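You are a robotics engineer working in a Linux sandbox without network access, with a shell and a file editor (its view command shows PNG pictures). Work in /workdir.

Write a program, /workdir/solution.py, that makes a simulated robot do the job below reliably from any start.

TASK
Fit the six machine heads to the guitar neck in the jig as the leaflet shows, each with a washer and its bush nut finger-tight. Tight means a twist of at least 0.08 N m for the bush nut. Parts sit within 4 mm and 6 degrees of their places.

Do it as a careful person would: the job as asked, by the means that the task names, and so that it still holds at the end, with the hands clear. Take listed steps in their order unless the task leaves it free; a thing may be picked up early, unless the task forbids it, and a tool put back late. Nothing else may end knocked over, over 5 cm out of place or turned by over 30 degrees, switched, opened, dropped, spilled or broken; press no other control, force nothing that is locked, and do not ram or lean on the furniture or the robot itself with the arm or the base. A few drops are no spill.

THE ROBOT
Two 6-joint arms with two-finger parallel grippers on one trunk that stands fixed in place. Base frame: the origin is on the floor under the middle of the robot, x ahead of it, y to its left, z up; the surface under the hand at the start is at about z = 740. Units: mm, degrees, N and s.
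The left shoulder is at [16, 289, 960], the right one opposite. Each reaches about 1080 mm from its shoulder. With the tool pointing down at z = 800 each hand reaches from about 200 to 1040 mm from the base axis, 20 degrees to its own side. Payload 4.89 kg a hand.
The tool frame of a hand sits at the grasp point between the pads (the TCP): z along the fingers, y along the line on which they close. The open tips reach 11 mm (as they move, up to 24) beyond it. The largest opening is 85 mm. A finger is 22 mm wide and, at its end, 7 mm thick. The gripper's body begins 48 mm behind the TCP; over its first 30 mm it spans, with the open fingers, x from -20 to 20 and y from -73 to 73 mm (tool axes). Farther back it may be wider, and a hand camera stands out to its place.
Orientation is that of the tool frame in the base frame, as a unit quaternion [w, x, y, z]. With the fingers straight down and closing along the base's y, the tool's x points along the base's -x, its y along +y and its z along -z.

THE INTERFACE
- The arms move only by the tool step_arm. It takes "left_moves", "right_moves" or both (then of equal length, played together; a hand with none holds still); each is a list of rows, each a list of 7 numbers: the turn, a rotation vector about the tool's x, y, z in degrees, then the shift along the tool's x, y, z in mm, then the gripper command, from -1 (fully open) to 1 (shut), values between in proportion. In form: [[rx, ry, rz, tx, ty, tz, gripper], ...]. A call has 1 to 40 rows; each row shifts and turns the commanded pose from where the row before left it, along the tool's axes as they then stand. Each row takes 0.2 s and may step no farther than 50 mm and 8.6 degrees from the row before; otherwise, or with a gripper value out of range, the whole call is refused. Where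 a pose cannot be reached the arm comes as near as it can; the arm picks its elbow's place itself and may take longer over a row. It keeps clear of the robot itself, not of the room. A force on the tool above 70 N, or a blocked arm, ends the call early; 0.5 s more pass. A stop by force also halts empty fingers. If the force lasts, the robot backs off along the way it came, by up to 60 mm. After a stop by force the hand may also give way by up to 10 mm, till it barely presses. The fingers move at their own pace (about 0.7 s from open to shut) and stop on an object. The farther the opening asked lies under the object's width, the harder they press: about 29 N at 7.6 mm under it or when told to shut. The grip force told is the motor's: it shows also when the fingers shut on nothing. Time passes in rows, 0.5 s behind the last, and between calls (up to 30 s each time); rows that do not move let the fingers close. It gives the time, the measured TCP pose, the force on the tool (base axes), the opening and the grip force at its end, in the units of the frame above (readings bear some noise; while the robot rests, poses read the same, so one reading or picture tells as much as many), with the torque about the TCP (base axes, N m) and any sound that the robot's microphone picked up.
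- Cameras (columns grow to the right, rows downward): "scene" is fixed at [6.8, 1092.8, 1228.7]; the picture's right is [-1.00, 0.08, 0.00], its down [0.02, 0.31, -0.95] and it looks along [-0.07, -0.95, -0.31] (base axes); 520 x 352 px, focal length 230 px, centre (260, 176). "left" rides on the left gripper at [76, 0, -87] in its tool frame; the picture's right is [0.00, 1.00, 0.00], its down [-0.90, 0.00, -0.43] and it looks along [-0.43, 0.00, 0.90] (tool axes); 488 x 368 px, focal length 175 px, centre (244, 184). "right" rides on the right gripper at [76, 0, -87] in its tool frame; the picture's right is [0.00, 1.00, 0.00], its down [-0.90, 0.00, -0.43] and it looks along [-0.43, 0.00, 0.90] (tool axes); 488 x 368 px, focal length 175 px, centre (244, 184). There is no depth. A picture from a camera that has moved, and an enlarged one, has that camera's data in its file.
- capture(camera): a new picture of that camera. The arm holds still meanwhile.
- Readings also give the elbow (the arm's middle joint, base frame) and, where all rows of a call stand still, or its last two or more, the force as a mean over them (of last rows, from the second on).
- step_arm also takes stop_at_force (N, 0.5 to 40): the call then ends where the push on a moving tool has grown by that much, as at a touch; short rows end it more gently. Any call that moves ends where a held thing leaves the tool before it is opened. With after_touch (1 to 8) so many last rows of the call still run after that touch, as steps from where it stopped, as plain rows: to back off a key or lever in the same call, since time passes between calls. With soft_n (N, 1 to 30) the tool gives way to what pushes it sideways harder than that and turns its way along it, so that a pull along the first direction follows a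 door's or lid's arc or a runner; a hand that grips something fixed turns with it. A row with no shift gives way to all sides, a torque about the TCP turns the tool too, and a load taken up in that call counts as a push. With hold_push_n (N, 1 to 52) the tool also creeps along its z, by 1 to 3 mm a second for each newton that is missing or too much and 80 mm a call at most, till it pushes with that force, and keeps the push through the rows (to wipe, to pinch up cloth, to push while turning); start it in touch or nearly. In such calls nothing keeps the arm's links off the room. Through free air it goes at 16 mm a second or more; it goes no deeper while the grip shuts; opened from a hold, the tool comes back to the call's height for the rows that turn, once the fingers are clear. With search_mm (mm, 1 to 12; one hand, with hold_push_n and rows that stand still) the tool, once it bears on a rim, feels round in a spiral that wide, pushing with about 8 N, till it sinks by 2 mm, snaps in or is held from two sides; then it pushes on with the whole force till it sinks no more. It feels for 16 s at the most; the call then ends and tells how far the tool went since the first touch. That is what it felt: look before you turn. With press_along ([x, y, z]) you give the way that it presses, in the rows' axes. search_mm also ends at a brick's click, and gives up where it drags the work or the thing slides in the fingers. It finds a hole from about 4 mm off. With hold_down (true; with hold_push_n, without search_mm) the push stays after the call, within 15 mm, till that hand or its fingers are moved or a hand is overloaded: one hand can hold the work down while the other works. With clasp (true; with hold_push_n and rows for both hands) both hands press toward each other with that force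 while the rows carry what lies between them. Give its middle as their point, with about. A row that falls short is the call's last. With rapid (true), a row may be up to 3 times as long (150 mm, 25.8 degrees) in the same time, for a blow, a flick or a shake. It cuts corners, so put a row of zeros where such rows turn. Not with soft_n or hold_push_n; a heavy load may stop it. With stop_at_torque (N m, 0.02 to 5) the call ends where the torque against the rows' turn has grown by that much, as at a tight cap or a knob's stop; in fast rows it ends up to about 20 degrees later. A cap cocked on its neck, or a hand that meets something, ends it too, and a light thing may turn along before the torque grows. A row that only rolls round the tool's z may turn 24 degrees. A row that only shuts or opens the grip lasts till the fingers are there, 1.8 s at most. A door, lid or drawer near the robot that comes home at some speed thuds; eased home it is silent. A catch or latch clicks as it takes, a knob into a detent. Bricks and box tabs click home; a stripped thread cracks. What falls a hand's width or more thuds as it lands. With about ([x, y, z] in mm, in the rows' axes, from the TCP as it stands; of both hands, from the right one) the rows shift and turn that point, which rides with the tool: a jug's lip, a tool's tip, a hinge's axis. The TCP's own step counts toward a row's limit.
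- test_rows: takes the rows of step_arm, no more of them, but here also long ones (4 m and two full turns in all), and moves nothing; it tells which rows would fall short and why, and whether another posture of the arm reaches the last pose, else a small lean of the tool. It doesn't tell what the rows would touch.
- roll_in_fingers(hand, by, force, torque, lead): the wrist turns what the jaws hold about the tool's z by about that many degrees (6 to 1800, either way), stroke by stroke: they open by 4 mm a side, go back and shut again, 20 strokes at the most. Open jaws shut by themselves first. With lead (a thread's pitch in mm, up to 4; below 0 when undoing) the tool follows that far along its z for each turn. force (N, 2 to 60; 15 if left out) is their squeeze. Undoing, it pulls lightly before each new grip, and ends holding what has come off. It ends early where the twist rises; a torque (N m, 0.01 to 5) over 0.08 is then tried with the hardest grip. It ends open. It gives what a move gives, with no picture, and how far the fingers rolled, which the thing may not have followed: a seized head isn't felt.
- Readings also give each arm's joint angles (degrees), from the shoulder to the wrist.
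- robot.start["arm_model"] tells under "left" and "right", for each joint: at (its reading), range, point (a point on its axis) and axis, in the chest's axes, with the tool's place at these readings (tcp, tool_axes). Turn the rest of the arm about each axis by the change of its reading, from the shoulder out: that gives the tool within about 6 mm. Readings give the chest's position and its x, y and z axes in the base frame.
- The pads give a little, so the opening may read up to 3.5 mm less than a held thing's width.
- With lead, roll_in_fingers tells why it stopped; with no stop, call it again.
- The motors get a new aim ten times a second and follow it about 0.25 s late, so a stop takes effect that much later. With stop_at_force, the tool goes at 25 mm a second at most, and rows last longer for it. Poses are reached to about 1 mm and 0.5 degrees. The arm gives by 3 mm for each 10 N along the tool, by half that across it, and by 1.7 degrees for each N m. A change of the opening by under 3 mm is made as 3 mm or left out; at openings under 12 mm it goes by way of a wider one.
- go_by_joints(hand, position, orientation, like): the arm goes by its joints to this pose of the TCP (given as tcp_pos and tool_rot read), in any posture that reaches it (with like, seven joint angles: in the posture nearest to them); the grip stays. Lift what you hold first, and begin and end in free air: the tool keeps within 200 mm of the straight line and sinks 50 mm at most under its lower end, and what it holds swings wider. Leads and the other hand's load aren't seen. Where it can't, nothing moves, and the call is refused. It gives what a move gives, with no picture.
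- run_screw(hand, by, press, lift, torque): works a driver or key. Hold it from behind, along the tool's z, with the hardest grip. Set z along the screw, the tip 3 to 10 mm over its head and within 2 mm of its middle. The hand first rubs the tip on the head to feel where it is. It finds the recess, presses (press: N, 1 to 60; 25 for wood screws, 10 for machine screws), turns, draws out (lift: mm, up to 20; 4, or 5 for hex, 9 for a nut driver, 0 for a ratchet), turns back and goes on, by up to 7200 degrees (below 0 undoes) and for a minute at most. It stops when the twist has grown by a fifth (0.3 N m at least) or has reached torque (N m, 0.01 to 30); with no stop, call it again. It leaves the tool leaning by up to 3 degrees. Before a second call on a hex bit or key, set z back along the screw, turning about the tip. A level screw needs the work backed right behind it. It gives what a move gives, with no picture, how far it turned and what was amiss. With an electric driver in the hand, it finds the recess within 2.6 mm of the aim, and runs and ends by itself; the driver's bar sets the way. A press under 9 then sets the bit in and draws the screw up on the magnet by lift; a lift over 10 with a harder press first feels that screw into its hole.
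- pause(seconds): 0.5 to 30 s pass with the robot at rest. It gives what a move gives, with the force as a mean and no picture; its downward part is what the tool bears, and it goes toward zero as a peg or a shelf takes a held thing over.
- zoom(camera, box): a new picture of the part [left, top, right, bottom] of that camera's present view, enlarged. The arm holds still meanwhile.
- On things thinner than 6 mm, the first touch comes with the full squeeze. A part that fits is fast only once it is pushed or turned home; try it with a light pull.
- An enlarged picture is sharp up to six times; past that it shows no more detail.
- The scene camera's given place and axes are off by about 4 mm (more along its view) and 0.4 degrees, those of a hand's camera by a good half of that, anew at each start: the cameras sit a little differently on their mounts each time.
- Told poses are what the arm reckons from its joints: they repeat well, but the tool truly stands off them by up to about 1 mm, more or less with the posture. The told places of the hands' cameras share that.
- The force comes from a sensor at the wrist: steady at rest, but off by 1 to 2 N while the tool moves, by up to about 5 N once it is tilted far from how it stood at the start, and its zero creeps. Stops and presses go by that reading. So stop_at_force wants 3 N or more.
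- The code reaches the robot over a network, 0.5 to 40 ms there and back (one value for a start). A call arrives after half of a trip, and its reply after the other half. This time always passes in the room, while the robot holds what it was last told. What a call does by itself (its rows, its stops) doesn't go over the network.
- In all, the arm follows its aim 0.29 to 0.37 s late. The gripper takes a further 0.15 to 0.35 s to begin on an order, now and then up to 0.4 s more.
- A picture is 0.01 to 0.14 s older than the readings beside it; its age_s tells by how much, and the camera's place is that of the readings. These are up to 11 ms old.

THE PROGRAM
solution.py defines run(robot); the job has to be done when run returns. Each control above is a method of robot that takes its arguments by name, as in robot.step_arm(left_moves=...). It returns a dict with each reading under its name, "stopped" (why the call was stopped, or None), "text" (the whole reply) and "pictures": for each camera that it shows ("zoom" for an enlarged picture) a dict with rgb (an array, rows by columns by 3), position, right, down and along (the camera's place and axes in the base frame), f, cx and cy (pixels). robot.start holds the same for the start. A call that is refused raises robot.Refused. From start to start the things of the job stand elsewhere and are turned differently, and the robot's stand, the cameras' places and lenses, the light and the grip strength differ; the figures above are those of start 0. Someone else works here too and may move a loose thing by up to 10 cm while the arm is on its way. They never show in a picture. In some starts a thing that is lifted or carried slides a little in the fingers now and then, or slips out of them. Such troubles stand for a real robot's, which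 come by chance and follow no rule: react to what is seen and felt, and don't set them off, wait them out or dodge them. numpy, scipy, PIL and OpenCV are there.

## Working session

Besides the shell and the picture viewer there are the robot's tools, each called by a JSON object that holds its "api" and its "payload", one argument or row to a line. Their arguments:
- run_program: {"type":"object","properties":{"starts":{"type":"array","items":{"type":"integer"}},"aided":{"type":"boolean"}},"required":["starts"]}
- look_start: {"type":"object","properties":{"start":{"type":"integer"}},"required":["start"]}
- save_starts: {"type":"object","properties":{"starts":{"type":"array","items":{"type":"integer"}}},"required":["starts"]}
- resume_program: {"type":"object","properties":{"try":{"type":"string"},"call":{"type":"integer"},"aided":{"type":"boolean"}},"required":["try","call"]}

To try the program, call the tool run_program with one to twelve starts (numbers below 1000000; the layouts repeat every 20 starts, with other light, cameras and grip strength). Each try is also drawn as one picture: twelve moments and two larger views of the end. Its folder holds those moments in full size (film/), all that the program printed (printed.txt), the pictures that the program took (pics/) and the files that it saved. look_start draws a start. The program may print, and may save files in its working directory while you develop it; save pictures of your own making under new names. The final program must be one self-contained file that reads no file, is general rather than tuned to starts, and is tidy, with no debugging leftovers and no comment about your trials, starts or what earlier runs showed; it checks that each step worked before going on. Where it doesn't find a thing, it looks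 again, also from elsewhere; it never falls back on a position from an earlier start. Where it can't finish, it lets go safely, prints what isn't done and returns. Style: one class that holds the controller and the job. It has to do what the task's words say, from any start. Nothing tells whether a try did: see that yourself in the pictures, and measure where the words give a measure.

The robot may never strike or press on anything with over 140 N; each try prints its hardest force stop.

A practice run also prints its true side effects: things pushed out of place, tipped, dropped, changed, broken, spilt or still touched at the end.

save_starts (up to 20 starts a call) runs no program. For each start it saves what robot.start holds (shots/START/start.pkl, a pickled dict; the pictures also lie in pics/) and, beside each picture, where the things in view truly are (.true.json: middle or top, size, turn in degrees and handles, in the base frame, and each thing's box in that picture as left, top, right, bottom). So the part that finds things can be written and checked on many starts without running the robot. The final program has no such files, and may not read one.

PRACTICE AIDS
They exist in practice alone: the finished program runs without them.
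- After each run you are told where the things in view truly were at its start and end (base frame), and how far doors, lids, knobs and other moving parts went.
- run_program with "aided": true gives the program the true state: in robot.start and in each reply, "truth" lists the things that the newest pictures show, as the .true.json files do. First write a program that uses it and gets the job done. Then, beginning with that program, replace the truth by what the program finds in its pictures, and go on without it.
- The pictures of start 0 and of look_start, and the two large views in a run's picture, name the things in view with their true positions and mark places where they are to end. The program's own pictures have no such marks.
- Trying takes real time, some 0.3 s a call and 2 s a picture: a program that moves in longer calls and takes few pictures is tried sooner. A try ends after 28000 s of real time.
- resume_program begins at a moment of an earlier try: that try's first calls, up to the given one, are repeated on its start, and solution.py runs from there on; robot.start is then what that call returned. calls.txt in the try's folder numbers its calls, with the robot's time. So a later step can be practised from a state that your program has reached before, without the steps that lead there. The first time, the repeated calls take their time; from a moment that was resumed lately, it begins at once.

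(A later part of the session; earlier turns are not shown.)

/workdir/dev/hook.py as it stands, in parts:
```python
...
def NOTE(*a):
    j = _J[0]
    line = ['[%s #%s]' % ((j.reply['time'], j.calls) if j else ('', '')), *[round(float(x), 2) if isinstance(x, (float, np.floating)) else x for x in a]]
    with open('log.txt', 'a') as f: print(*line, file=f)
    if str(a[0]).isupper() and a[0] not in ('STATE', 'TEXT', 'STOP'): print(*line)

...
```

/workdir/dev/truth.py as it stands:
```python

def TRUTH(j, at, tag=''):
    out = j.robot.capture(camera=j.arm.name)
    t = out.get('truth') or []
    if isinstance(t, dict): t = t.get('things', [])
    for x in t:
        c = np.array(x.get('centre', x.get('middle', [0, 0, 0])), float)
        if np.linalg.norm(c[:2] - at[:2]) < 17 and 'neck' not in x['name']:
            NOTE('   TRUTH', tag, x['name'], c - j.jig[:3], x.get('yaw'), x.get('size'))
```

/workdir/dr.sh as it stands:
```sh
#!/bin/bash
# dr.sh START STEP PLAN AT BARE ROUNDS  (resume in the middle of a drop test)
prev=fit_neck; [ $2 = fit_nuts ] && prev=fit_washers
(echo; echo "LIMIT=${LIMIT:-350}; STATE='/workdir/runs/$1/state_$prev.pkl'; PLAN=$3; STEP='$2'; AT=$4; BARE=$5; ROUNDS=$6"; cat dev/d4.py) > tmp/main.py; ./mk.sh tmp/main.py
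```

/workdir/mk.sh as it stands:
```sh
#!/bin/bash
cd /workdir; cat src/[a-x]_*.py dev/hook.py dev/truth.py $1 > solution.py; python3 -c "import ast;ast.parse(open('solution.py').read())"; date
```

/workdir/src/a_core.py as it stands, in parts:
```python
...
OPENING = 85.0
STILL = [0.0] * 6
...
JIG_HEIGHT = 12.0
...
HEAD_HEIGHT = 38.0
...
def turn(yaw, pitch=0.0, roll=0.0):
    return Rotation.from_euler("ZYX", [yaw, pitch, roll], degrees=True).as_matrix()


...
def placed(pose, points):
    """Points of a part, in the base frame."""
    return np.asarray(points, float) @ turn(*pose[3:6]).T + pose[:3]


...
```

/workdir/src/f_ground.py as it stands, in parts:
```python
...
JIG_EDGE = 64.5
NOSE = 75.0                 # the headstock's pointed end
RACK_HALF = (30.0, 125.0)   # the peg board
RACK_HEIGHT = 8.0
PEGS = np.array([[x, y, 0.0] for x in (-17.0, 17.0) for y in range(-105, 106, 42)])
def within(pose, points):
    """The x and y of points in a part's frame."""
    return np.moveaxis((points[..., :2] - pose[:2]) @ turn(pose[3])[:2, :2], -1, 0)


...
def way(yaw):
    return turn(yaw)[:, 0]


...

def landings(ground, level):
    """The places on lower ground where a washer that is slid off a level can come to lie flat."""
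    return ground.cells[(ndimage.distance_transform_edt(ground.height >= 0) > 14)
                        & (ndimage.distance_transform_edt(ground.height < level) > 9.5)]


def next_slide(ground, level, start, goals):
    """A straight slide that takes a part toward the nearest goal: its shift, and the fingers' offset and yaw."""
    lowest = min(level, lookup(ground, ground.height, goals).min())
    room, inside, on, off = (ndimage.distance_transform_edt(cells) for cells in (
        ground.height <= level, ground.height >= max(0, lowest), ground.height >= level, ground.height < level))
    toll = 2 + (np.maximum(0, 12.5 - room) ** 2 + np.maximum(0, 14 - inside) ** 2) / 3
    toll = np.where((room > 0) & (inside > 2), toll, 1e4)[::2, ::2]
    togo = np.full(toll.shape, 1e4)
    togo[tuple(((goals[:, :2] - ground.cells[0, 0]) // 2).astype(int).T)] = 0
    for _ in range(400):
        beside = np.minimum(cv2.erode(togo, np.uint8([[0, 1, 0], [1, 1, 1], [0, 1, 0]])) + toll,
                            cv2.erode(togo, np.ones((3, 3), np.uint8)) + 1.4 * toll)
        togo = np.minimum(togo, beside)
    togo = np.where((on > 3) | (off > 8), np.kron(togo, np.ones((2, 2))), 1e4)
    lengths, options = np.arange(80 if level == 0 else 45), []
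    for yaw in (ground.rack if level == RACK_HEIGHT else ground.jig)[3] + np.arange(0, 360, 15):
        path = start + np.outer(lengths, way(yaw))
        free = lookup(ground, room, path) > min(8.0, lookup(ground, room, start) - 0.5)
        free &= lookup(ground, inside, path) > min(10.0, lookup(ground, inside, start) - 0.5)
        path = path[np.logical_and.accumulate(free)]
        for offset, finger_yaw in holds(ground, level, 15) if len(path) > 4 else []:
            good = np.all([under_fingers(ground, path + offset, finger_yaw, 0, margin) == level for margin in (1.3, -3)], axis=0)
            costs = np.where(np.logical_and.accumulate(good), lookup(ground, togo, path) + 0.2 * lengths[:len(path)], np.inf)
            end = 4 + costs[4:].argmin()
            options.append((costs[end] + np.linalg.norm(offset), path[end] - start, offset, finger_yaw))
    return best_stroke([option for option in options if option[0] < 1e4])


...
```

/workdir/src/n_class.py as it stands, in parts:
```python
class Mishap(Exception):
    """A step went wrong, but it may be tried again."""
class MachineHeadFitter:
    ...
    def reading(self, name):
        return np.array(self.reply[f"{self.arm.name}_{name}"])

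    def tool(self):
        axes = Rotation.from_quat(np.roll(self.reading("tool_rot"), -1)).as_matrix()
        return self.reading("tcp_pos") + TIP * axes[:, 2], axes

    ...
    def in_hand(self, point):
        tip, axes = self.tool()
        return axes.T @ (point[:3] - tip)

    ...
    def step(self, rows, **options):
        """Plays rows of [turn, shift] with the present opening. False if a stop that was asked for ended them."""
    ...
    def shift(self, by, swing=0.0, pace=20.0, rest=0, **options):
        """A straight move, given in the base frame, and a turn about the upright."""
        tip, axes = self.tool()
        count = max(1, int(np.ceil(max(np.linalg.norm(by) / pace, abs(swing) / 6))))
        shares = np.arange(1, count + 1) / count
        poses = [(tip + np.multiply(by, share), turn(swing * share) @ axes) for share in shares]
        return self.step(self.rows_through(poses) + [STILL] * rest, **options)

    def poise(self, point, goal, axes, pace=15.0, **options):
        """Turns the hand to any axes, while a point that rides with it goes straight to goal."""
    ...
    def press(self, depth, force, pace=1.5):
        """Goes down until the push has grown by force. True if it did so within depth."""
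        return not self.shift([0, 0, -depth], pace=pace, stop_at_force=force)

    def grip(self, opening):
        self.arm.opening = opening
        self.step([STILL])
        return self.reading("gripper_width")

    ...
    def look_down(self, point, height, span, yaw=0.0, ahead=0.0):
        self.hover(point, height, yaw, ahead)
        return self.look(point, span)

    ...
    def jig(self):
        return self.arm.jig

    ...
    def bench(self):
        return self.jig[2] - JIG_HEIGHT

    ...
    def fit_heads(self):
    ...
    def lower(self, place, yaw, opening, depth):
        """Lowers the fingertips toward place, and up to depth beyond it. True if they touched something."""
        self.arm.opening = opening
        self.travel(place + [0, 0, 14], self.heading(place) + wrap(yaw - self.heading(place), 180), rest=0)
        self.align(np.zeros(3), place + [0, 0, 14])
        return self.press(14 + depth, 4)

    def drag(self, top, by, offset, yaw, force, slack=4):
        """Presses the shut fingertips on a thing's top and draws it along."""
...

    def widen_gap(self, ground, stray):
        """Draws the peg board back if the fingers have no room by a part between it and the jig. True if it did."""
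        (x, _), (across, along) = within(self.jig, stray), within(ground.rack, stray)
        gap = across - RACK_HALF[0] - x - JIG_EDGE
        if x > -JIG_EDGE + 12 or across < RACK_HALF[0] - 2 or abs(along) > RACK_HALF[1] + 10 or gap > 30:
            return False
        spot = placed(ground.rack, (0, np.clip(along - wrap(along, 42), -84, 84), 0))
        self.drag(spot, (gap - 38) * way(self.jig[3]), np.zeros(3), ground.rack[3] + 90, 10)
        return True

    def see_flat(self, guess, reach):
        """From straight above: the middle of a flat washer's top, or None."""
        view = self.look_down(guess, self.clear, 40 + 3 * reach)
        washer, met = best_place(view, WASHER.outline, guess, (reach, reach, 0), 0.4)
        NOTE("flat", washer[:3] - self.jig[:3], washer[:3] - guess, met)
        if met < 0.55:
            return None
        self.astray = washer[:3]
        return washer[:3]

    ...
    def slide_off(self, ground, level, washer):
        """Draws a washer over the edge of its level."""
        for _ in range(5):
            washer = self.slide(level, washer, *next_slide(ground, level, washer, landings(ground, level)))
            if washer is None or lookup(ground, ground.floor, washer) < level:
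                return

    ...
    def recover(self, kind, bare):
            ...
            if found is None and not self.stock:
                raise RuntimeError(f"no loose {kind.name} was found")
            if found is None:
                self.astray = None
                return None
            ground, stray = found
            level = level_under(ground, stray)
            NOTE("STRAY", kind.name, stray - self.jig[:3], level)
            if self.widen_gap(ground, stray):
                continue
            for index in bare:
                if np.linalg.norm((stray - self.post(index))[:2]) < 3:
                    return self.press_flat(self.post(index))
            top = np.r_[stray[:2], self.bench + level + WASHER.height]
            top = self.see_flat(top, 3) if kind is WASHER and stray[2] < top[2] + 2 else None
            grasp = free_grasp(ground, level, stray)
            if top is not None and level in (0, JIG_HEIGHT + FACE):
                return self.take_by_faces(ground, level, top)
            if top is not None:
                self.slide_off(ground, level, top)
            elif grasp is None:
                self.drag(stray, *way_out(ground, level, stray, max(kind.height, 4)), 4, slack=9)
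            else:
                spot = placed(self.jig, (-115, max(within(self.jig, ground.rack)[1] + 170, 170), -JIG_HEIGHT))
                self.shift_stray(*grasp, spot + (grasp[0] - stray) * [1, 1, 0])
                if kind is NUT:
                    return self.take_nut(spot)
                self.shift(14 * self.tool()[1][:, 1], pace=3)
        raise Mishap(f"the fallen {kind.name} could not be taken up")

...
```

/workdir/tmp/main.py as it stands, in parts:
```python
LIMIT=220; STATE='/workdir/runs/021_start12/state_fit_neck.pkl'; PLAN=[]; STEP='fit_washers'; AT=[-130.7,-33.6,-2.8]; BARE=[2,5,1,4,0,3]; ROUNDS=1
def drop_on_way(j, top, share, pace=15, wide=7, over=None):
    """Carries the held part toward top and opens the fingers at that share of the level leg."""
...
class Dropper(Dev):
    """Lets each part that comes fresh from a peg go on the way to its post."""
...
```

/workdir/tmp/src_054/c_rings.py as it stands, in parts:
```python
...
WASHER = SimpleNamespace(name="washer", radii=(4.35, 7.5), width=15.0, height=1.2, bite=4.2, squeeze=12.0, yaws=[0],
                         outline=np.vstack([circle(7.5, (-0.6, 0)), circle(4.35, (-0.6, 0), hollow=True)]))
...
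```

View /workdir/tmp/s1.png

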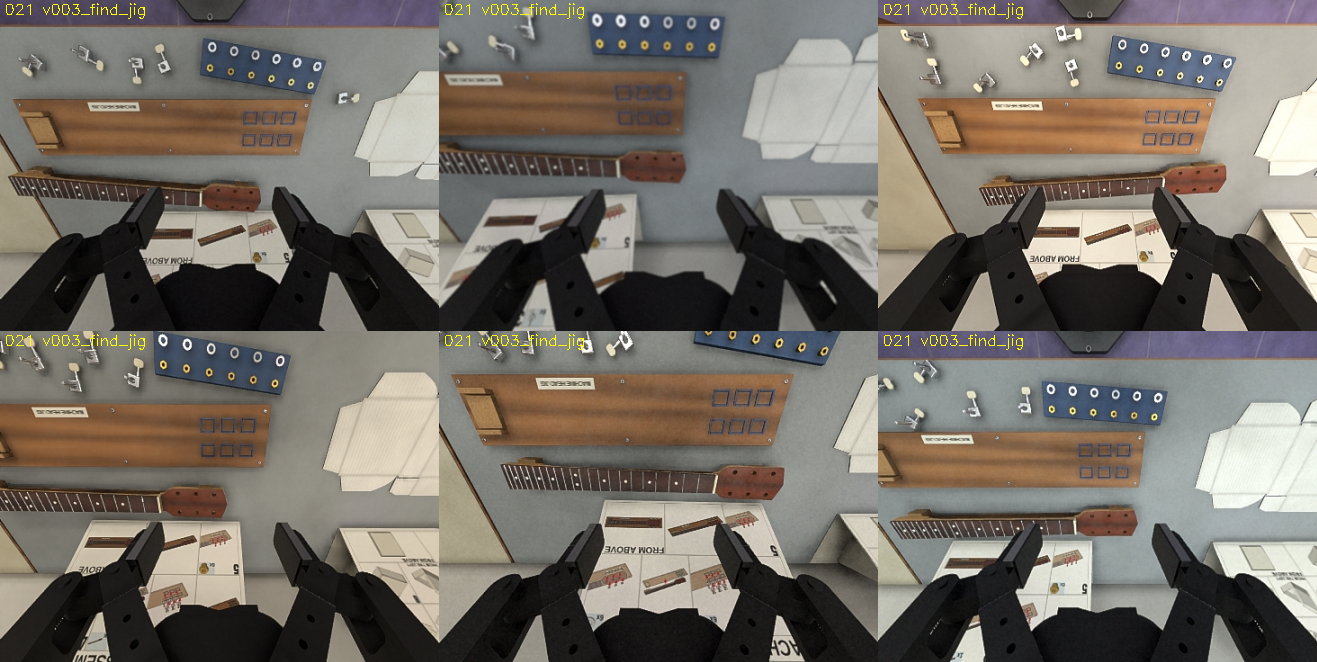

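```bash
cd /workdir; python3 - <<'E'
p='src/n_class.py'; s=open(p).read()
def sub(a,b,new):
    global s
    i=s.index(a); k=s.index(b,i); s=s[:i]+new+s[k:]
sub('    def widen_gap','    def see_flat','''    def widen_gap(self, ground, stray, least):
        """Draws the peg board back if it stands less than least from the jig, level with a fallen part. True if it did."""
        along = within(ground.rack, stray)[1]
        gap = -JIG_EDGE - within(self.jig, placed(ground.rack, (RACK_HALF[0], along, 0)))[0]
        if gap >= least:
            return False
        lanes = [placed(ground.rack, (0, y, 0)) for y in range(-84, 85, 42)]
        spot = min((lane for lane in lanes if np.linalg.norm(lane - stray) > 21), key=lambda lane: np.linalg.norm(lane - stray))
        self.drag(spot, (gap - least - 8) * way(self.jig[3]), np.zeros(3), ground.rack[3] + 90, 10)
        return True

    def tip_board(self, ground, washer):
        """Lifts the peg board and tilts it, so that a washer slides off between the pegs onto the open bench."""
        rack, (across, along) = ground.rack, within(ground.rack, washer)
        downhill = way_off_board(across, along)
        middle = placed(rack, (0, 0 if abs(along) > 30 else along - np.copysign(30, along), -RACK_HEIGHT))
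        if self.widen_gap(ground, middle + 40 * way(rack[3]), 22):
            return
        if not self.lower(middle, rack[3] + 90, 70.0, 12) or self.tool()[0][2] > middle[2] - 5:
            raise Mishap("the fingers did not get down beside the peg board")
        self.shift([0, 0, 3])
        if abs(self.grip(0.0) - 2 * RACK_HALF[0]) > 4:
            raise Mishap("the peg board was not gripped")
        brink = placed(rack, (0, RACK_HALF[1], -RACK_HEIGHT) if downhill == 90 else
                       (RACK_HALF[0] * way(downhill)[0], along, -RACK_HEIGHT))
        spot = open_bench(ground, -142 - 22 * way(downhill)[0], 35)
        point, axes = self.in_hand(brink), self.tool()[1]

        def tilted(lean):
            return turn(self.jig[3] + downhill, lean) @ turn(-rack[3] - downhill) @ axes

        NOTE("tipping", downhill, across, along, self.reading("gripper_width"))
        self.poise(point, brink + [0, 0, 28], axes, pace=6)
        self.poise(point, spot + [0, 0, 28], tilted(0))
        self.astray = spot
        for lean in (24, 28, 31, 34, 38, 45):
            self.poise(point, spot + [0, 0, 7], tilted(lean), pace=6)
        self.poise(point, spot + [0, 0, 28], tilted(0))
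        self.poise(point, brink + [0, 0, 28], axes)
        self.poise(point, brink + [0, 0, 4], axes, pace=6)
        self.press(8, 4)
        self.grip(70.0)

''')
sub('            if self.widen_gap(ground, stray):','            for index in bare:','''            across, along = within(ground.rack, stray)
            between = across > RACK_HALF[0] - 2 and abs(along) < RACK_HALF[1] + 10 and within(self.jig, stray)[0] < 12 - JIG_EDGE
            if between and self.widen_gap(ground, stray, 30):
                continue
''')
s=s.replace('''            if top is not None:
                self.slide_off(ground, level, top)
''','''            if kind is WASHER and level == RACK_HEIGHT and (top is not None or grasp is None):
                self.tip_board(ground, stray)
            elif top is not None:
                self.slide_off(ground, level, top)
''')
s=s.replace("spot = placed(self.jig, (-115, max(within(self.jig, ground.rack)[1] + 170, 170), -JIG_HEIGHT))","spot = open_bench(ground, -115, 45)")
open(p,'w').write(s)
p='src/f_ground.py'; s=open(p).read()
s=s.replace('''def landings(''','''def open_bench(ground, x, margin):
    """A place on the bench, margin beyond the ends of the jig and of the peg board."""
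    return placed(ground.jig, (x, max(within(ground.jig, ground.rack)[1], 0) + RACK_HALF[1] + margin, -JIG_HEIGHT))


def way_off_board(across, along):
    """The direction on the peg board in which a washer has the freest run past the pegs."""
    def room(yaw):
        ahead, aside = within(np.r_[across, along, 0, yaw], PEGS)
        return np.min(np.abs(aside[ahead > 0]) / np.where(PEGS[ahead > 0, 0] < 0, 13.0, 11.5), initial=1.05)

    return max((90, 180, 0), key=room)


def landings(''')
s=s.replace("RACK_HALF = (30.0, 125.0)","RACK_HALF = (30.0, 125.0)")
s=s.replace('''    for yaw in (ground.rack if level == RACK_HEIGHT else ground.jig)[3] + np.arange(0, 360, 15):''','''    for yaw in ground.jig[3] + np.arange(0, 360, 15):''')
open(p,'w').write(s)
E
LIMIT=200 ./dr.sh 021_start12 fit_washers "[]" "[-130.7,-33.6,-2.8]" "[2,5,1,4,0,3]" 1
```

```text
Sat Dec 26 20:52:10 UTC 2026
```

{"api": "resume_program", "payload": {
  "try": "053_start12",
  "call": 171
}}

```text
start 12: the program ran to its end; ended at 475 s after 120 calls; force stops 0; side effects: none; picture: runs/056_start12/film.png
truly, at the start (base frame, mm): guitar neck middle [740.0, -253.0, 779.0], turned -91.0 degrees; machine head middle [480.0, -122.0, 759.0], turned 72.0 degrees; machine head middle [443.0, -196.0, 759.0], turned 94.0 degrees; washer middle [458.0, 107.0, 757.0], turned -98.0 degrees; machine head middle [488.0, -242.0, 759.0], turned 86.0 degrees; washer middle [453.0, 66.0, 757.0], turned -98.0 degrees; machine head middle [454.0, -303.0, 759.0], turned 101.0 degrees; washer middle [447.0, 24.0, 757.0], turned -98.0 degrees; machine head middle [453.0, -367.0, 759.0], turned -111.0 degrees; washer middle [442.0, -17.0, 757.0], turned -98.0 degrees; machine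 head middle [451.0, -464.0, 759.0], turned 150.0 degrees; washer middle [436.0, -59.0, 757.0], turned -98.0 degrees; bush nut middle [498.0, 145.0, 753.0], turned -98.0 degrees; bush nut middle [492.0, 103.0, 753.0], turned -98.0 degrees; bush nut middle [487.0, 61.0, 753.0], turned -98.0 degrees; bush nut middle [481.0, 20.0, 753.0], turned -98.0 degrees
truly, at the end (base frame, mm): guitar neck middle [597.0, -180.0, 777.0], turned -90.0 degrees; machine head middle [636.0, 12.0, 771.0], turned -90.0 degrees; washer middle [464.0, 150.0, 757.0], turned -97.0 degrees; machine head middle [557.0, 101.0, 771.0], turned 90.0 degrees; washer middle [459.0, 108.0, 757.0], turned -97.0 degrees; machine head middle [557.0, 15.0, 771.0], turned 90.0 degrees; washer middle [453.0, 67.0, 757.0], turned -97.0 degrees; machine head middle [557.0, 58.0, 771.0], turned 90.0 degrees; washer middle [448.0, 25.0, 757.0], turned -97.0 degrees; machine head middle [636.0, 98.0, 771.0], turned -90.0 degrees; washer middle [443.0, -17.0, 757.0], turned -97.0 degrees; machine head middle [636.0, 55.0, 771.0], turned -89.0 degrees; washer middle [569.0, 100.0, 778.0], turned 61.0 degrees; bush nut middle [498.0, 145.0, 753.0], turned -97.0 degrees; bush nut middle [492.0, 103.0, 753.0], turned -97.0 degrees; bush nut middle [487.0, 62.0, 753.0], turned -97.0 degrees
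[297.9 #146] STRAY washer [-131.02  -33.79   -2.25] 8.0
[352.6 #179] STRAY washer [-138.8   197.11  -10.5 ] 0.0
[475.3 #248] PLACED 3
```

```bash
cd /workdir; grep -v TEXT runs/056_start12/log.txt | grep -v -E "sighted|close" | cut -c1-200
```

```text
[276.9 #130] posts [array([-0.1 ,  0.25]), array([-0.1,  0. ]), array([ 0.  , -0.05]), array([-0.1 , -0.05]), array([-0.1, -0.1]), array([ 0. , -0.1])] [0.72 0.95 0.94 0.95 0.95 0.88]
[279.5 #132] rack [-130.07  -14.31   -4.     -7.65   -0.      0.  ] 0.68 washer 5
[281.5 #134] rack [-130.05  -14.17   -4.     -7.64   -0.      0.  ] 0.69 washer 5
[297.9 #146] STRAY washer [-131.02  -33.79   -2.25] 8.0
[300.4 #148] flat [-130.92  -33.59   -2.8 ] [0.1 0.2 0. ] 0.99
[311.8 #152] tipping 90 1.62 -19.58 62.0
[336.1 #167] rack [-129.62  -14.06   -4.     -7.27   -0.      0.  ] 0.71 washer 5
[352.6 #179] STRAY washer [-138.8   197.11  -10.5 ] 0.0
[355.1 #181] flat [-138.7   197.01  -10.8 ] [ 0.1 -0.1  0. ] 0.99
[364.8 #189] edge [-195.02  142.87  -12.  ]
[364.8 #189] slide [-32.42 -56.34   0.  ] [0. 0. 0.] 0.08
[386.0 #196] flat [-167.46  143.32  -10.8 ] [-1.2 -5.8  0. ] 0.98
[386.0 #196] slide [-12.    -0.02   0.  ] [0. 0. 0.] 0.08
[402.0 #203] flat [-177.86  143.41  -10.8 ] [-0.2  0.1  0. ] 0.99
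[402.0 #203] slide [-12.67  -0.02   0.  ] [0. 0. 0.] 180.08
[412.5 #210] flat [-188.42  143.09  -10.8 ] [ 0.2 -0.3  0. ] 0.99
[412.5 #210] slide [-4.6  -0.01  0.  ] [0. 0. 0.] 180.08
[422.5 #217] flat [-191.03  143.29  -10.8 ] [1.3 0.2 0. ] 0.98
[422.5 #217] slide [-1.99 -0.    0.  ] [0. 0. 0.] 180.08
[433.4 #225] flat [-192.32  143.48  -10.8 ] [0.4 0.2 0. ] 0.98
[443.0 #230] faces [-0.27  0.07 -0.36] [-2.6  2.3  1. ]
[444.3 #231] pinched 1.3 30.9 [-2.5  2.4  1.5]
[445.7 #232] lifted 1.3 30.2
[461.2 #240] hook [-0.09  0.04 -3.64] [ 1.3 -1.9  0.6]
[475.3 #248] inspect 3 [-1.5  0.9] 0.97
[475.3 #248] PLACED 3
```

```bash
cd /workdir; cp -r src tmp/src_056; for k in 8 10 11 12 13 14; do echo $k $(grep "STATE fit_neck" runs/021_start$k/log.txt) $(grep "STATE fit_washers" runs/021_start$k/log.txt); done; grep -h -m1 "rack \[" runs/03[2-9]*/log.txt runs/04*/log.txt | cut -c1-80; sed -n '/^def run/,$p' dev/d3.py
cat > dm.sh <<'E'
#!/bin/bash
# dm.sh "{(START, STEP): PLAN, ...}"  picks the case whose saved moment is the resumed one
(echo; echo "LIMIT=${LIMIT:-350}; CASES=$1"; sed '/^def run/,$d' dev/d3.py; cat <<'F'
def run(robot):
    global STEP
    import re
    def when(k):
        prev = 'fit_neck' if k[1] == 'fit_washers' else 'fit_washers'
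        t = [l for l in open('/workdir/runs/%s/log.txt' % k[0]) if 'STATE ' + prev in l][0]
        return abs(float(re.match(r'\[([\d.]+)', t).group(1)) - robot.start['time']), prev
    k = min(CASES, key=when); STEP = k[1]
    j = Dropper(robot, '/workdir/runs/%s/state_%s.pkl' % (k[0], when(k)[1])); j.plan = list(CASES[k]); j.stock = []; j.astray = None
    NOTE('CASE', k, when(k))
    try: getattr(j, STEP)()
    except (RuntimeError, Mishap) as e: NOTE('ENDED', e)
    except Exception:
        import traceback; traceback.print_exc()
F
) > tmp/main.py; ./mk.sh tmp/main.py
E
chmod +x dm.sh; LIMIT=380 ./dm.sh "{('021_start14','fit_washers'):[('rack',8,42,8),('jig',-76,0,0)], ('021_start13','fit_washers'):[('jig',0,10,36.8),('jig',-53,-78,12)]}"
```

```text
8 [264.2 #148] STATE fit_neck [399.3 #254] STATE fit_washers
10 [214.2 #126] STATE fit_neck [355.8 #241] STATE fit_washers
11 [221.8 #127] STATE fit_neck
12 [214.7 #128] STATE fit_neck [349.1 #234] STATE fit_washers
13 [248.4 #140] STATE fit_neck [393.8 #250] STATE fit_washers
14 [209.2 #121] STATE fit_neck
[220.0 #126] rack [-117.49   -2.63   -4.     -3.9    -0.     -0.  ] 0.68
[217.0 #124] rack [-117.65   -2.47   -4.     -3.89   -0.     -0.  ] 0.68
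[255.0 #144] rack [-126.75   24.2    -4.     -7.55   -0.     -0.  ] 0.67
[255.1 #144] rack [-126.68   24.08   -4.     -7.48   -0.     -0.  ] 0.67
[219.9 #126] rack [-117.48   -2.63   -4.     -3.94   -0.     -0.  ] 0.68
[219.9 #126] rack [-117.47   -2.65   -4.     -3.93   -0.     -0.  ] 0.68
[353.7 #238] rack [-129.96  -14.09   -4.     -7.58   -0.      0.  ] 0.75
[385.7 #262] rack [-129.96  -14.32   -4.     -7.64   -0.      0.  ] 0.75
[363.6 #246] rack [-129.86  -14.25   -4.     -7.65   -0.      0.  ] 0.75
[409.9 #262] rack [-126.74   23.91   -4.     -7.57   -0.     -0.  ] 0.76
[808.7 #254] rack [-126.67   24.03   -4.     -7.5    -0.     -0.  ] 0.8
def run(robot):
    j = Dropper(robot, STATE); j.plan = list(PLAN); j.stock = []; j.astray = None
    try: getattr(j, STEP)()
    except (RuntimeError, Mishap) as e: NOTE('ENDED', e)
    except Exception:
        import traceback; traceback.print_exc()
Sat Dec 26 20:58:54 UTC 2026
```

{"api": "resume_program", "payload": {
  "try": "021_start14",
  "call": 121
}}

```text
start 14: the program ran to its end; ended at 721 s after 303 calls; force stops 0; side effects: none; picture: runs/057_start14/film.png
truly, at the start (base frame, mm): guitar neck middle [809.0, -167.0, 779.0], turned -89.0 degrees; machine head middle [523.0, -106.0, 759.0], turned 90.0 degrees; washer middle [520.0, 160.0, 757.0], turned -94.0 degrees; machine head middle [530.0, -216.0, 759.0], turned 95.0 degrees; washer middle [517.0, 118.0, 757.0], turned -94.0 degrees; machine head middle [479.0, -288.0, 759.0], turned -144.0 degrees; washer middle [514.0, 76.0, 757.0], turned -94.0 degrees; machine head middle [555.0, -347.0, 759.0], turned 48.0 degrees; washer middle [511.0, 34.0, 757.0], turned -94.0 degrees; machine head middle [516.0, -453.0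, 759.0], turned 68.0 degrees; washer middle [508.0, -8.0, 757.0], turned -94.0 degrees; machine head middle [494.0, -387.0, 759.0], turned 14.0 degrees; washer middle [505.0, -49.0, 757.0], turned -94.0 degrees; bush nut middle [554.0, 158.0, 753.0], turned -94.0 degrees; bush nut middle [551.0, 116.0, 753.0], turned -94.0 degrees; bush nut middle [548.0, 74.0, 753.0], turned -94.0 degrees
truly, at the end (base frame, mm): guitar neck middle [647.0, -180.0, 777.0], turned -90.0 degrees; machine head middle [686.0, 55.0, 771.0], turned -90.0 degrees; washer middle [501.0, 159.0, 757.0], turned -91.0 degrees; washer middle [501.0, 117.0, 757.0], turned -90.0 degrees; machine head middle [686.0, 98.0, 771.0], turned -90.0 degrees; washer middle [501.0, 75.0, 757.0], turned -90.0 degrees; washer middle [500.0, 33.0, 757.0], turned -90.0 degrees; machine head middle [687.0, 12.0, 771.0], turned -90.0 degrees; washer middle [671.0, 101.0, 778.0], turned 64.0 degrees; machine head middle [608.0, 15.0, 771.0], turned 90.0 degrees; washer middle [622.0, 100.0, 778.0], turned 50.0 degrees; bush nut middle [536.0, 159.0, 753.0], turned -91.0 degrees; bush nut middle [536.0, 116.0, 753.0], turned -89.0 degrees; bush nut middle [535.0, 75.0, 753.0], turned -85.0 degrees; bush nut middle [535.0, 33.0, 753.0], turned -90.0 degrees; bush nut middle [535.0, -9.0, 753.0], turned -90.0 degrees
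[209.2 #121] CASE ('021_start14', 'fit_washers') (0.0, 'fit_neck')
[233.7 #133] DROP washer [-106.78   38.92   -1.  ]
[233.7 #133] MISHAP place_washer the held thing left the tool [-106.29   38.55   -0.5 ] 19.6
[269.2 #162] STRAY washer [-106.35   39.29   -2.25] 8.0
[325.2 #195] STRAY washer [-146.79  160.42  -10.5 ] 0.0
[449.5 #267] PLACED 3
[464.0 #275] DROP washer [-76.    -0.19  -9.  ]
[464.0 #275] MISHAP place_washer the held thing left the tool [-76.34   0.5   -4.2 ] 19.9
[495.7 #302] STRAY washer [-77.01   0.68 -10.5 ] 0.0
[526.8 #322] STRAY washer [-77.08   0.51 -10.25] 0.0
[721.4 #424] PLACED 0
[721.4 #424] ENDED plan done
```

{"api": "resume_program", "payload": {
  "try": "021_start13",
  "call": 140
}}

```text
start 13: the program ran to its end; ended at 777 s after 314 calls; force stops 1, the hardest at 70 N; side effects: none; picture: runs/058_start13/film.png
truly, at the start (base frame, mm): guitar neck middle [685.0, 15.0, 779.0], turned -92.0 degrees; machine head middle [440.0, -31.0, 759.0], turned -147.0 degrees; washer middle [417.0, 337.0, 757.0], turned -98.0 degrees; washer middle [412.0, 295.0, 757.0], turned -98.0 degrees; machine head middle [429.0, -90.0, 759.0], turned 94.0 degrees; washer middle [406.0, 254.0, 757.0], turned -98.0 degrees; machine head middle [430.0, -195.0, 759.0], turned 84.0 degrees; washer middle [401.0, 212.0, 757.0], turned -98.0 degrees; machine head middle [435.0, -263.0, 759.0], turned 119.0 degrees; washer middle [395.0, 170.0, 757.0], turned -98.0 degrees; machine head middle [411.0, -343.0, 759.0], turned 40.0 degrees; washer middle [390.0, 129.0, 757.0], turned -98.0 degrees; bush nut middle [451.0, 333.0, 753.0], turned -98.0 degrees; bush nut middle [446.0, 291.0, 753.0], turned -98.0 degrees; bush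 nut middle [440.0, 249.0, 753.0], turned -98.0 degrees; bush nut middle [434.0, 208.0, 753.0], turned -98.0 degrees
truly, at the end (base frame, mm): guitar neck middle [547.0, -30.0, 777.0], turned -90.0 degrees; machine head middle [587.0, 248.0, 771.0], turned -90.0 degrees; washer middle [417.0, 334.0, 757.0], turned -97.0 degrees; washer middle [412.0, 292.0, 757.0], turned -97.0 degrees; washer middle [406.0, 251.0, 757.0], turned -97.0 degrees; washer middle [401.0, 209.0, 757.0], turned -97.0 degrees; washer middle [572.0, 250.0, 778.0], turned 106.0 degrees; washer middle [521.0, 250.0, 778.0], turned -95.0 degrees; bush nut middle [450.0, 330.0, 753.0], turned -97.0 degrees; bush nut middle [445.0, 288.0, 753.0], turned -97.0 degrees; bush nut middle [440.0, 247.0, 753.0], turned -97.0 degrees; bush nut middle [434.0, 205.0, 753.0], turned -97.0 degrees; bush nut middle [429.0, 163.0, 753.0], turned -97.0 degrees; bush nut middle [424.0, 122.0, 753.0], turned -97.0 degrees; leaflet middle [853.0, 104.0, 873.0], turned -91.0 degrees; peg board middle [420.0, 228.0, 749.0], turned -97.0 degrees
[248.4 #140] CASE ('021_start13', 'fit_washers') (0.0, 'fit_neck')
[269.4 #151] DROP washer [-0.01 10.   27.8 ]
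[269.4 #151] MISHAP place_washer the held thing left the tool [-0.74 10.76 28.6 ] 20.0
[304.5 #180] STRAY washer [-0.74 11.92 26.75] 36.8
[426.9 #244] PLACED 3
[441.0 #251] DROP washer [-52.91 -78.06   3.  ]
[441.0 #251] MISHAP place_washer the held thing left the tool [-53.03 -77.84   2.7 ] 20.0
[472.9 #278] STRAY washer [-53.62 -77.63   1.5 ] 12.0
[508.8 #301] STRAY washer [-68.58 -79.76  -4.75] 0.0
[550.0 #325] STRAY washer [-110.62  193.36  -11.25] 0.0
[583.8 #340] MISHAP place_washer the washer could not be slid to an edge [-81.23 145.45  51.6 ] 0.0
[618.0 #367] STRAY washer [-104.62  155.05  -10.75] 0.0
[777.3 #454] PLACED 0
[777.3 #454] ENDED plan done
```

```bash
cd /workdir; grep -v TEXT runs/058_start13/log.txt | grep -v -E "sighted|close|inspect" | cut -c1-220; echo; grep -v TEXT runs/057_start14/log.txt | grep -v -E "sighted|close|inspect" | cut -c1-160 | tail -52
```

```text
[248.4 #140] CASE ('021_start13', 'fit_washers') (0.0, 'fit_neck')
[252.5 #142] posts [array([-0.25, -0.3 ]), array([-0.25,  0.05]), array([-0.15, -0.05]), array([0.35, 0.1 ]), array([ 0.35, -0.05]), array([ 0. , -0.4])] [0.94 0.95 0.92 0.95 0.96 0.88]
[255.2 #144] rack [-126.82   24.16   -4.     -7.55   -0.     -0.  ] 0.67 washer 6
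[269.4 #151] DROP washer [-0.01 10.   27.8 ]
[269.4 #151] MISHAP place_washer the held thing left the tool [-0.74 10.76 28.6 ] 20.0
[285.5 #166] rack [-126.65   24.23   -4.     -7.52   -0.     -0.  ] 0.68 washer 5
[287.4 #168] rack [-126.65   24.04   -4.     -7.59   -0.     -0.  ] 0.68 washer 5
[304.5 #180] STRAY washer [-0.74 11.92 26.75] 36.8
[307.0 #182] flat [-0.44 11.82 26.  ] [ 0.3 -0.1  0. ] 0.98
[316.6 #186] edge [-0.08 74.95 24.8 ]
[316.6 #186] slide [-0.05 43.    0.  ] [0. 0. 0.] 0.06
[327.7 #190] STOP step_arm stopped in row 9 (left hand): the force on the tool passed its limit at 70 N (the readings are from after the stop); the commanded pose is now the measured one
[333.6 #193] flat [ 2.72 45.37 26.  ] [ 3.2 -3.   0. ] 0.99
[333.6 #193] slide [-2.86 10.62  0.  ] [0. 0. 0.] 0.06
[347.6 #200] flat [ 1.39 54.4  26.  ] [1.1 0.  0. ] 0.98
[347.6 #200] slide [-1.46 16.05  0.  ] [0. 0. 0.] 90.06
[361.7 #207] flat [ 1.24 65.84 26.  ] [ 1.1 -2.2  0. ] 0.99
[361.7 #207] slide [-1.32  4.61  0.  ] [0. 0. 0.] 90.06
[375.4 #214] flat [ 0.32 68.26 26.  ] [ 0.2 -1.5  0. ] 0.99
[375.4 #214] slide [-0.4   4.69  0.  ] [0. 0. 0.] 90.06
[389.0 #221] flat [ 0.28 71.95 26.  ] [ 0.3 -0.3  0. ] 0.99
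[400.5 #228] faces [-0.43 -0.45 -0.39] [0.9 2.  1.4]
[402.0 #229] pinched 1.2 20.4 [0.7 2.4 1.8]
[403.5 #230] lifted 1.2 20.3
[411.6 #235] hook [ 0.35  0.41 -4.64] [0.6 2.9 1.9]
[426.9 #244] PLACED 3
[441.0 #251] DROP washer [-52.91 -78.06   3.  ]
[441.0 #251] MISHAP place_washer the held thing left the tool [-53.03 -77.84   2.7 ] 20.0
[455.4 #264] rack [-126.79   23.98   -4.     -7.52   -0.     -0.  ] 0.7 washer 4
[457.2 #266] rack [-126.71   24.19   -4.     -7.54   -0.     -0.  ] 0.7 washer 4
[472.9 #278] STRAY washer [-53.62 -77.63   1.5 ] 12.0
[475.4 #280] flat [-53.62 -77.63   1.2 ] [0. 0. 0.] 0.99
[475.4 #280] slide [-19.    -0.02   0.  ] [2.5 0.  0. ] 0.06
[490.7 #287] flat [-71.07 -80.15   1.2 ] [-1.3 -2.5  0. ] 0.22
[492.9 #289] rack [-126.86   24.16   -4.     -7.51   -0.     -0.  ] 0.7 washer 4
[508.8 #301] STRAY washer [-68.58 -79.76  -4.75] 0.0
[516.2 #305] stray reached [ 0.3  -0.59  0.15]
[517.5 #306] stray gripped 14.0
[534.0 #313] rack [-126.73   24.13   -4.     -7.49   -0.     -0.  ] 0.7 washer 4
[550.0 #325] STRAY washer [-110.62  193.36  -11.25] 0.0
[552.5 #327] flat [-110.42  193.16  -10.8 ] [ 0.2 -0.2  0. ] 0.98
[562.6 #333] edge [-195.09   43.24  -12.  ]
[562.6 #333] slide [-55.09 -55.21   0.  ] [-7.51  5.99  0.  ] 0.06
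[583.8 #340] flat [-137.55  147.43  -10.8 ] [19.7  1.2  0. ] 0.13
[583.8 #340] MISHAP place_washer the washer could not be slid to an edge [-81.23 145.45  51.6 ] 0.0
[598.9 #353] rack [-126.97   24.15   -4.     -7.68   -0.     -0.  ] 0.7 washer 4
[600.8 #355] rack [-126.61   24.15   -4.     -7.7    -0.     -0.  ] 0.7 washer 4
[618.0 #367] STRAY washer [-104.62  155.05  -10.75] 0.0
[620.7 #369] flat [-104.72  155.05  -10.8 ] [-0.1  0.   0. ] 0.98
[631.0 #375] edge [-194.93   43.24  -12.  ]
[631.0 #375] slide [-40.58  10.83   0.  ] [-0.01  7.5   0.  ] 90.06
[651.3 #382] flat [-142.41  164.95  -10.8 ] [-3.2  0.7  0. ] 0.98
[651.3 #382] slide [-38.93 -67.59   0.  ] [-5.    2.99  0.  ] 0.06
[670.8 #390] flat [-175.5   102.59  -10.8 ] [ 0.  -4.9  0. ] 0.97
[670.8 #390] slide [  0.06 -59.     0.  ] [0. 0. 0.] 0.06
[689.4 #400] flat [-174.25   48.94  -10.8 ] [ 1.2 -3.5  0. ] 0.97
[689.4 #400] slide [-16.19  -0.02   0.  ] [0. 0. 0.] 180.06
[700.3 #407] flat [-187.51   49.23  -10.8 ] [0.5 0.3 0. ] 0.98
[700.3 #407] slide [-5.43 -0.01  0.  ] [0. 0. 0.] 180.06
[711.7 #415] flat [-190.72   49.32  -10.8 ] [1.4 0.1 0. ] 0.98
[711.7 #415] slide [-2.21 -0.    0.  ] [0. 0. 0.] 180.06
[723.7 #424] flat [-191.71   49.22  -10.8 ] [ 0.9 -0.1  0. ] 0.98
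[723.7 #424] slide [-1.23 -0.    0.  ] [0. 0. 0.] 180.06
[734.0 #431] flat [-192.15   49.12  -10.8 ] [ 0.6 -0.1  0. ] 0.98
[743.8 #436] faces [0.26 0.01 0.04] [-0.5  1.2 -3.5]
[745.0 #437] pinched 1.2 20.3 [-0.4  1.  -3.6]
[746.5 #438] lifted 1.2 19.9
[762.2 #445] hook [-0.08  0.27 -3.6 ] [1.  1.5 2.6]
[777.3 #454] PLACED 0
[777.3 #454] ENDED plan done

[308.6 #183] rack [-118.47   -2.92   -4.     -3.69   -0.     -0.  ] 0.71 washer 5
[325.2 #195] STRAY washer [-146.79  160.42  -10.5 ] 0.0
[327.9 #197] flat [-146.79  160.12  -10.8 ] [ 0.  -0.3  0. ] 0.98
[337.6 #206] edge [-195.09  117.85  -12.  ]
[337.6 #206] slide [-25.88 -45.1    0.  ] [0. 0. 0.] 0.15
[356.6 #213] flat [-169.49  118.68  -10.8 ] [-0.7 -3.1  0. ] 0.98
[356.6 #213] slide [-9.65 -2.61  0.  ] [0. 0. 0.] 0.15
[374.6 #220] flat [-178.29  116.56  -10.8 ] [-0.6  0.1  0. ] 0.98
[374.6 #220] slide [-12.3   -0.03   0.  ] [0. 0. 0.] 180.15
[385.8 #228] flat [-188.25  117.13  -10.8 ] [0.5 0.6 0. ] 0.98
[385.8 #228] slide [-4.85 -0.01  0.  ] [0. 0. 0.] 180.15
[395.8 #235] flat [-191.36  116.82  -10.8 ] [ 1.  -0.3  0. ] 0.98
[395.8 #235] slide [-1.73 -0.    0.  ] [0. 0. 0.] 180.15
[406.6 #243] flat [-192.43  116.92  -10.8 ] [0.4 0.1 0. ] 0.98
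[417.0 #249] faces [-0.41 -0.36 -0.23] [4.7 0.6 2.8]
[418.4 #250] pinched 1.2 24.0 [4.4 0.2 2.6]
[419.8 #251] lifted 1.2 24.0
[435.4 #259] hook [ 0.3   0.35 -4.03] [-3.7 -0.8  2.6]
[449.5 #267] PLACED 3
[464.0 #275] DROP washer [-76.    -0.19  -9.  ]
[464.0 #275] MISHAP place_washer the held thing left the tool [-76.34   0.5   -4.2 ] 19.9
[478.2 #288] rack [-118.69   -2.74   -4.     -3.7    -0.     -0.  ] 0.73 washer 4
[480.6 #290] rack [-118.59   -3.08   -4.     -3.73   -0.     -0.  ] 0.73 washer 4
[495.7 #302] STRAY washer [-77.01   0.68 -10.5 ] 0.0
[511.6 #310] rack [-128.73   -2.94   -4.     -0.3    -0.     -0.  ] 0.66 washer 4
[526.8 #322] STRAY washer [-77.08   0.51 -10.25] 0.0
[529.0 #324] flat [-76.98   0.41 -10.8 ] [ 0.1 -0.1  0. ] 0.98
[539.0 #330] edge [-194.79   -7.15  -12.  ]
[539.0 #330] slide [  0.2 -79.    0. ] [0. 0. 0.] 0.15
[556.5 #338] flat [-73.6  -74.14 -10.8 ] [ 3.2 -7.4  0. ] 0.97
[556.5 #338] slide [  0.17 -67.     0.  ] [-5.   -0.01  0.  ] 0.15
[572.6 #346] flat [ -73.86 -133.99  -10.8 ] [-0.4 -2.9  0. ] 0.98
[572.6 #346] slide [-73.36 -19.86   0.  ] [-4.98 -6.01  0.  ] 0.15
[590.7 #355] flat [-143.81 -152.87  -10.8 ] [-7.6 -2.   0. ] 0.98
[590.7 #355] slide [-36.43  20.91   0.  ] [ 0.01 -2.5   0.  ] 90.15
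[611.8 #362] flat [-176.48 -133.5   -10.8 ] [-1.7  1.6  0. ] 0.99
[611.8 #362] slide [-0.2 78.   0. ] [0. 0. 0.] 0.15
[629.8 #369] flat [-174.85  -61.7   -10.8 ] [1.8 5.5 0. ] 0.96
[629.8 #369] slide [-0.14 54.    0.  ] [0. 0. 0.] 0.15
[646.9 #378] flat [-174.16  -13.    -10.8 ] [0.8 2.8 0. ] 0.98
[646.9 #378] slide [-16.11  -0.04   0.  ] [0. 0. 0.] 180.15
[658.4 #386] flat [-189.26  -13.43  -10.8 ] [-1.4 -0.4  0. ] 0.99
[658.4 #386] slide [-3.52 -0.01  0.  ] [0. 0. 0.] 180.15
[668.4 #393] flat [-191.44  -13.14  -10.8 ] [0.8 0.3 0. ] 0.99
[668.4 #393] slide [-1.33 -0.    0.  ] [0. 0. 0.] 180.15
[679.2 #401] flat [-192.67  -12.94  -10.8 ] [-0.1  0.2  0. ] 0.99
[688.9 #406] faces [-0.04 -0.06  0.35] [4.4 0.6 2.3]
[690.1 #407] pinched 1.2 23.8 [4.6 0.3 2.2]
[691.6 #408] lifted 1.2 23.6
[706.7 #415] hook [ 0.05 -0.14 -3.85] [-3.6 -0.4  2.2]
[721.4 #424] PLACED 0
[721.4 #424] ENDED plan done
```

```bash
cd /workdir; python3 - <<'E'
p='src/f_ground.py'; s=open(p).read()
s=s.replace("np.arange(80 if level == 0 else 45), []","np.arange(64 if level == 0 else 30), []")
s=s.replace("options.append((costs[end] + np.linalg.norm(offset), path[end] - start, offset, finger_yaw))","by = path[end] - start\n            options.append((costs[end] + 4 * np.linalg.norm(offset + 0.07 * by), by, offset, finger_yaw))")
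open(p,'w').write(s)
E
cat src/b_heads.py; grep -h -A12 '"machine head"' shots/0/pics/000_left.true.json | head -30 | tr -d '\n ' | cut -c1-400; echo; grep "STATE set_up" runs/021_start*/log.txt; grep -h -B1 -A4 "left the tool" runs/02[01]*/log.txt runs/01*/log.txt | grep -v TEXT | cut -c1-170 | head -60
```

```text
def creaminess(rgb):
    red, green, blue = np.moveaxis(rgb, -1, 0)
    return (red + green - 2 * blue) / (red + green + 2 * blue + 20)


def key_pattern(x, y):
    edge = (np.abs(x / 6.7) ** 3 + np.abs(y / 9.0) ** 3) ** (1 / 3)
    return np.where(edge < 1.5, edge < 1, np.nan)


def edge_field(flat, blur=1.0):
    """Each cell's edge direction as a complex number of twice its angle; near 1 in size on a clear edge."""
    flat = np.log(np.maximum(flat, 0) + 20)
    gx, gy = (np.nan_to_num(blur * ndimage.gaussian_filter(flat, (blur, blur, 0), order)) for order in ((1, 0, 0), (0, 1, 0)))
    return ((gx + 1j * gy) ** 2).mean(-1) / ((gx ** 2 + gy ** 2).mean(-1) + 0.02 ** 2)


def body_evidence(view, pose):
    """How plainly the picture shows the sides of a head's shaft and body."""
    step = max(0.5, 0.6 * np.linalg.norm(view.place - pose[:3]) / view.f)
    x, y = np.mgrid[-30:18:step, -20:20:step]
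    along = edge_field(sample(view, view.rgb, placed(pose, np.stack([x, y, np.full_like(x, KEY[2])], -1)))).real
    shaft = [-along[(np.abs(x + 17.5) < 4.5) & (np.abs(y - side) < 1.5)].mean() for side in (3.3, 8.7)]
    sides = [-along[(np.abs(x) < 7) & (np.abs(y - side) < 2)].mean() for side in (-12, 12)]
    ends = [along[(np.abs(y + 4) < 5) & (np.abs(x - end) < 2)].mean() for end in (-10, 10)]
    return float(np.mean(shaft + shaft + sides + ends))


def heads_in(view, middle, half, count):
    """Poses of the upright machine heads on the level surface round middle."""
    level = np.r_[middle[:2], middle[2] + KEY[2]]
    step = max(0.7, (view.place[2] - level[2]) / view.f)
    rgb, cells = plan(view, cv2.GaussianBlur(view.rgb, (0, 0), 0.8), level, half, step)
    cream = creaminess(rgb)
    bright = rgb[..., 1] / np.nanmedian(rgb[..., 1])
    likeness = np.clip(cream + 0.1 * (bright - 1), 0, 0.1) * np.clip((0.24 - cream) / 0.1, 0, 1)
    found = []
    for score, key in best_matches(likeness, cells, key_pattern, (14, 14), range(0, 180, 15), count):
        if score < 0.5:
            break
        pose, met = fit_key(view, np.r_[key[:3] - turn(key[3]) @ KEY, key[3:]], (2.5, 1.5, 1.0), FLAT)
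        if met < 0.6:
            continue
        ways = [np.r_[placed(pose, KEY) - turn(yaw) @ KEY, yaw, 0, 0]
                for yaw in pose[3] + np.r_[-12:13:4, 168:193:4]]
        evidence = [body_evidence(view, way) for way in ways]
        if score + max(evidence) > 1.12 and max(evidence) > 0.28:
            found.append(ways[np.argmax(evidence)])
    return found


def fit_key(view, pose, reaches, pull):
    """Fits a head by its key, turning about the key's middle."""
    outline = KEY_OUTLINE - [*KEY[:2], 0, 0, KEY[2], KEY[2]]
    key, met = fit(view, view.rgb[..., 1], outline, np.r_[placed(pose, KEY), pose[3:]], reaches, pull)
    return np.r_[placed(key, -KEY), key[3:]], met
{"time_s":0.0,"things":[{"name":"guitarneck","centre":[692.0,-105.0,779.0],"size":[625.0,80.0,27.0],"yaw":-92.0,"tilt":0,"foot_top_z":[766.0,793.0],"box":[0,197,288,234]},{"name":"machinehead","centre":[386.0,-199.0,759.0],"size":[27.0,47.0,38.0],"yaw":177.0,"tilt":0,"foot_top_z":[740.0,778.0],"box":[17,24,58,49]},{"name":"washer","centre":[392.0,129.0,757.0],"size":[15.0,15.0,1.0],"yaw":-90.0,"ti

runs/021_start10/log.txt:[58.6 #31] STATE set_up
runs/021_start11/log.txt:[61.4 #31] STATE set_up
runs/021_start12/log.txt:[59.0 #31] STATE set_up
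runs/021_start13/log.txt:[62.0 #31] STATE set_up
runs/021_start14/log.txt:[59.6 #31] STATE set_up
runs/021_start8/log.txt:[59.3 #31] STATE set_up
[272.4 #166] inspect 1 [-0.52  0.15] 0.97
[281.0 #173] STOP step_arm stopped in row 3 (left hand): the held thing left the tool; the commanded pose is now the measured one
[282.1 #173] MISHAP place_washer stopped in row 3 (left hand): the held thing left the tool; the commanded pose is now the measured one [-112.53  -39.29   51.2 ] 11.7
[293.1 #183] held [ 0.3 -0.  -0. ] 0.75 14.7
[305.2 #194] inspect 2 [-0.22  0.23] 0.97
[316.5 #203] held [-0.38  0.15  0.  ] 0.81 14.7
[325.9 #211] inspect 3 [0.98 0.67] 0.98
--
[143.2 #85] check [-0.34  0.14  0.  ] -0.12 1.0 [ 0.35  0.2  38.  ]
[154.8 #90] STOP step_arm stopped in row 5 (right hand): the held thing left the tool; the commanded pose is now the measured one
[156.4 #90] MISHAP seat_head stopped in row 5 (right hand): the held thing left the tool; the commanded pose is now the measured one [-178.91 -308.1    63.5 ] 0.0
[172.7 #99] in hand [ 0.33  0.25  0.   -0.75 -0.    0.  ] 0.98
[178.4 #104] check [-0.4  -0.31  0.  ] 0.07 1.0 [ 0.35 -0.25 38.  ]
[202.4 #113] in hand [-0.06  0.01  0.   -0.08 -0.    0.  ] 1.0
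[209.2 #119] check [-0.3  -0.08  0.  ] -0.15 1.0 [ 0.5  0.  38. ]
--
[283.6 #177] inspect 2 [0.08 0.07] 0.97
[291.5 #183] STOP step_arm stopped in row 8 (left hand): the held thing left the tool; the commanded pose is now the measured one
[293.4 #183] MISHAP place_washer stopped in row 8 (left hand): the held thing left the tool; the commanded pose is now the measured one [-26.24  42.75  38.4 ] 11.5
[304.4 #193] held [-0.67  0.08 -0.  ] 0.72 14.8
[315.7 #203] inspect 3 [ 0.38 -0.67] 0.98
[326.4 #211] held [-0.  0.  0.] 0.84 14.8
[339.1 #223] inspect 4 [-0.3   0.15] 0.96
--
[161.5 #87] check [-0.61 -0.15  0.  ] -0.44 1.0 [ 0.15 -0.1  38.  ]
[169.1 #92] STOP step_arm stopped in row 7 (right hand): the held thing left the tool; the commanded pose is now the measured one
[171.0 #92] MISHAP seat_head stopped in row 7 (right hand): the held thing left the tool; the commanded pose is now the measured one [ -94.95 -377.38   63.7 ] 0.0
[195.4 #102] in hand [ 0.02  0.13  0.   -0.01 -0.    0.  ] 1.0
[200.7 #107] check [-0.66 -0.33  0.  ] -0.43 1.0 [ 0.05 -0.2  38.  ]
[221.3 #115] in hand [-0.01 -0.23  0.   -0.46 -0.    0.  ] 1.0
[226.7 #120] check [-0.82 -0.54 -0.  ] -0.36 1.0 [-0.15 -0.3  38.  ]
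--
[639.4 #357] nut 2 34.8 0.81
[705.9 #382] STOP step_arm stopped in row 4 (left hand): the held thing left the tool; the commanded pose is now the measured one
[708.6 #382] MISHAP screw stopped in row 4 (left hand): the held thing left the tool; the commanded pose is now the measured one [ 25.75 -42.46  30.82] 8.8
[714.1 #387] nut 2 30.53 0.64
[718.3 #390] strokes 27.9 [] [0. 0. 0.]
[718.3 #391] STOP roll_in_fingers the twist at the wrist rose to the torque asked forgrep: runs/01*/log.txt: No such file or directory
```

```bash
cd /workdir; cat > dev/x2.py <<'E'

LIMIT = 150
class HeadDropper(Dev):
    shares = [0.9, 0.75, 0.3, 0.6, 0.5, 0.85]
    def seat_head(s, head, nest):
        foot = s.in_hand(head)
        if not s.shares: raise RuntimeError('done')
        at = drop_on_way(s, nest, s.shares.pop(0), pace=40, wide=12, over=s.jig[2] + HEAD_HEIGHT + 8 + foot[2])
        s.step([STILL] * 3)
        NOTE('DROP', at - s.jig[:3])
        s.arm.opening = OPENING
        s.look_down(np.r_[at[:2], s.bench], s.bench + 90, 200)
        return True
def run(robot):
    j = HeadDropper(robot, '/workdir/runs/021_start12/state_set_up.pkl')
    try: j.fit_heads()
    except RuntimeError as e: NOTE('ENDED', e)
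    for y in (-300, -150, 0):
        j.look_down(placed(j.jig, (-70, y, -12)), j.bench + 120, 330)
E
./mk.sh dev/x2.py
```

```text
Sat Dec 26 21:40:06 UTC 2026
```

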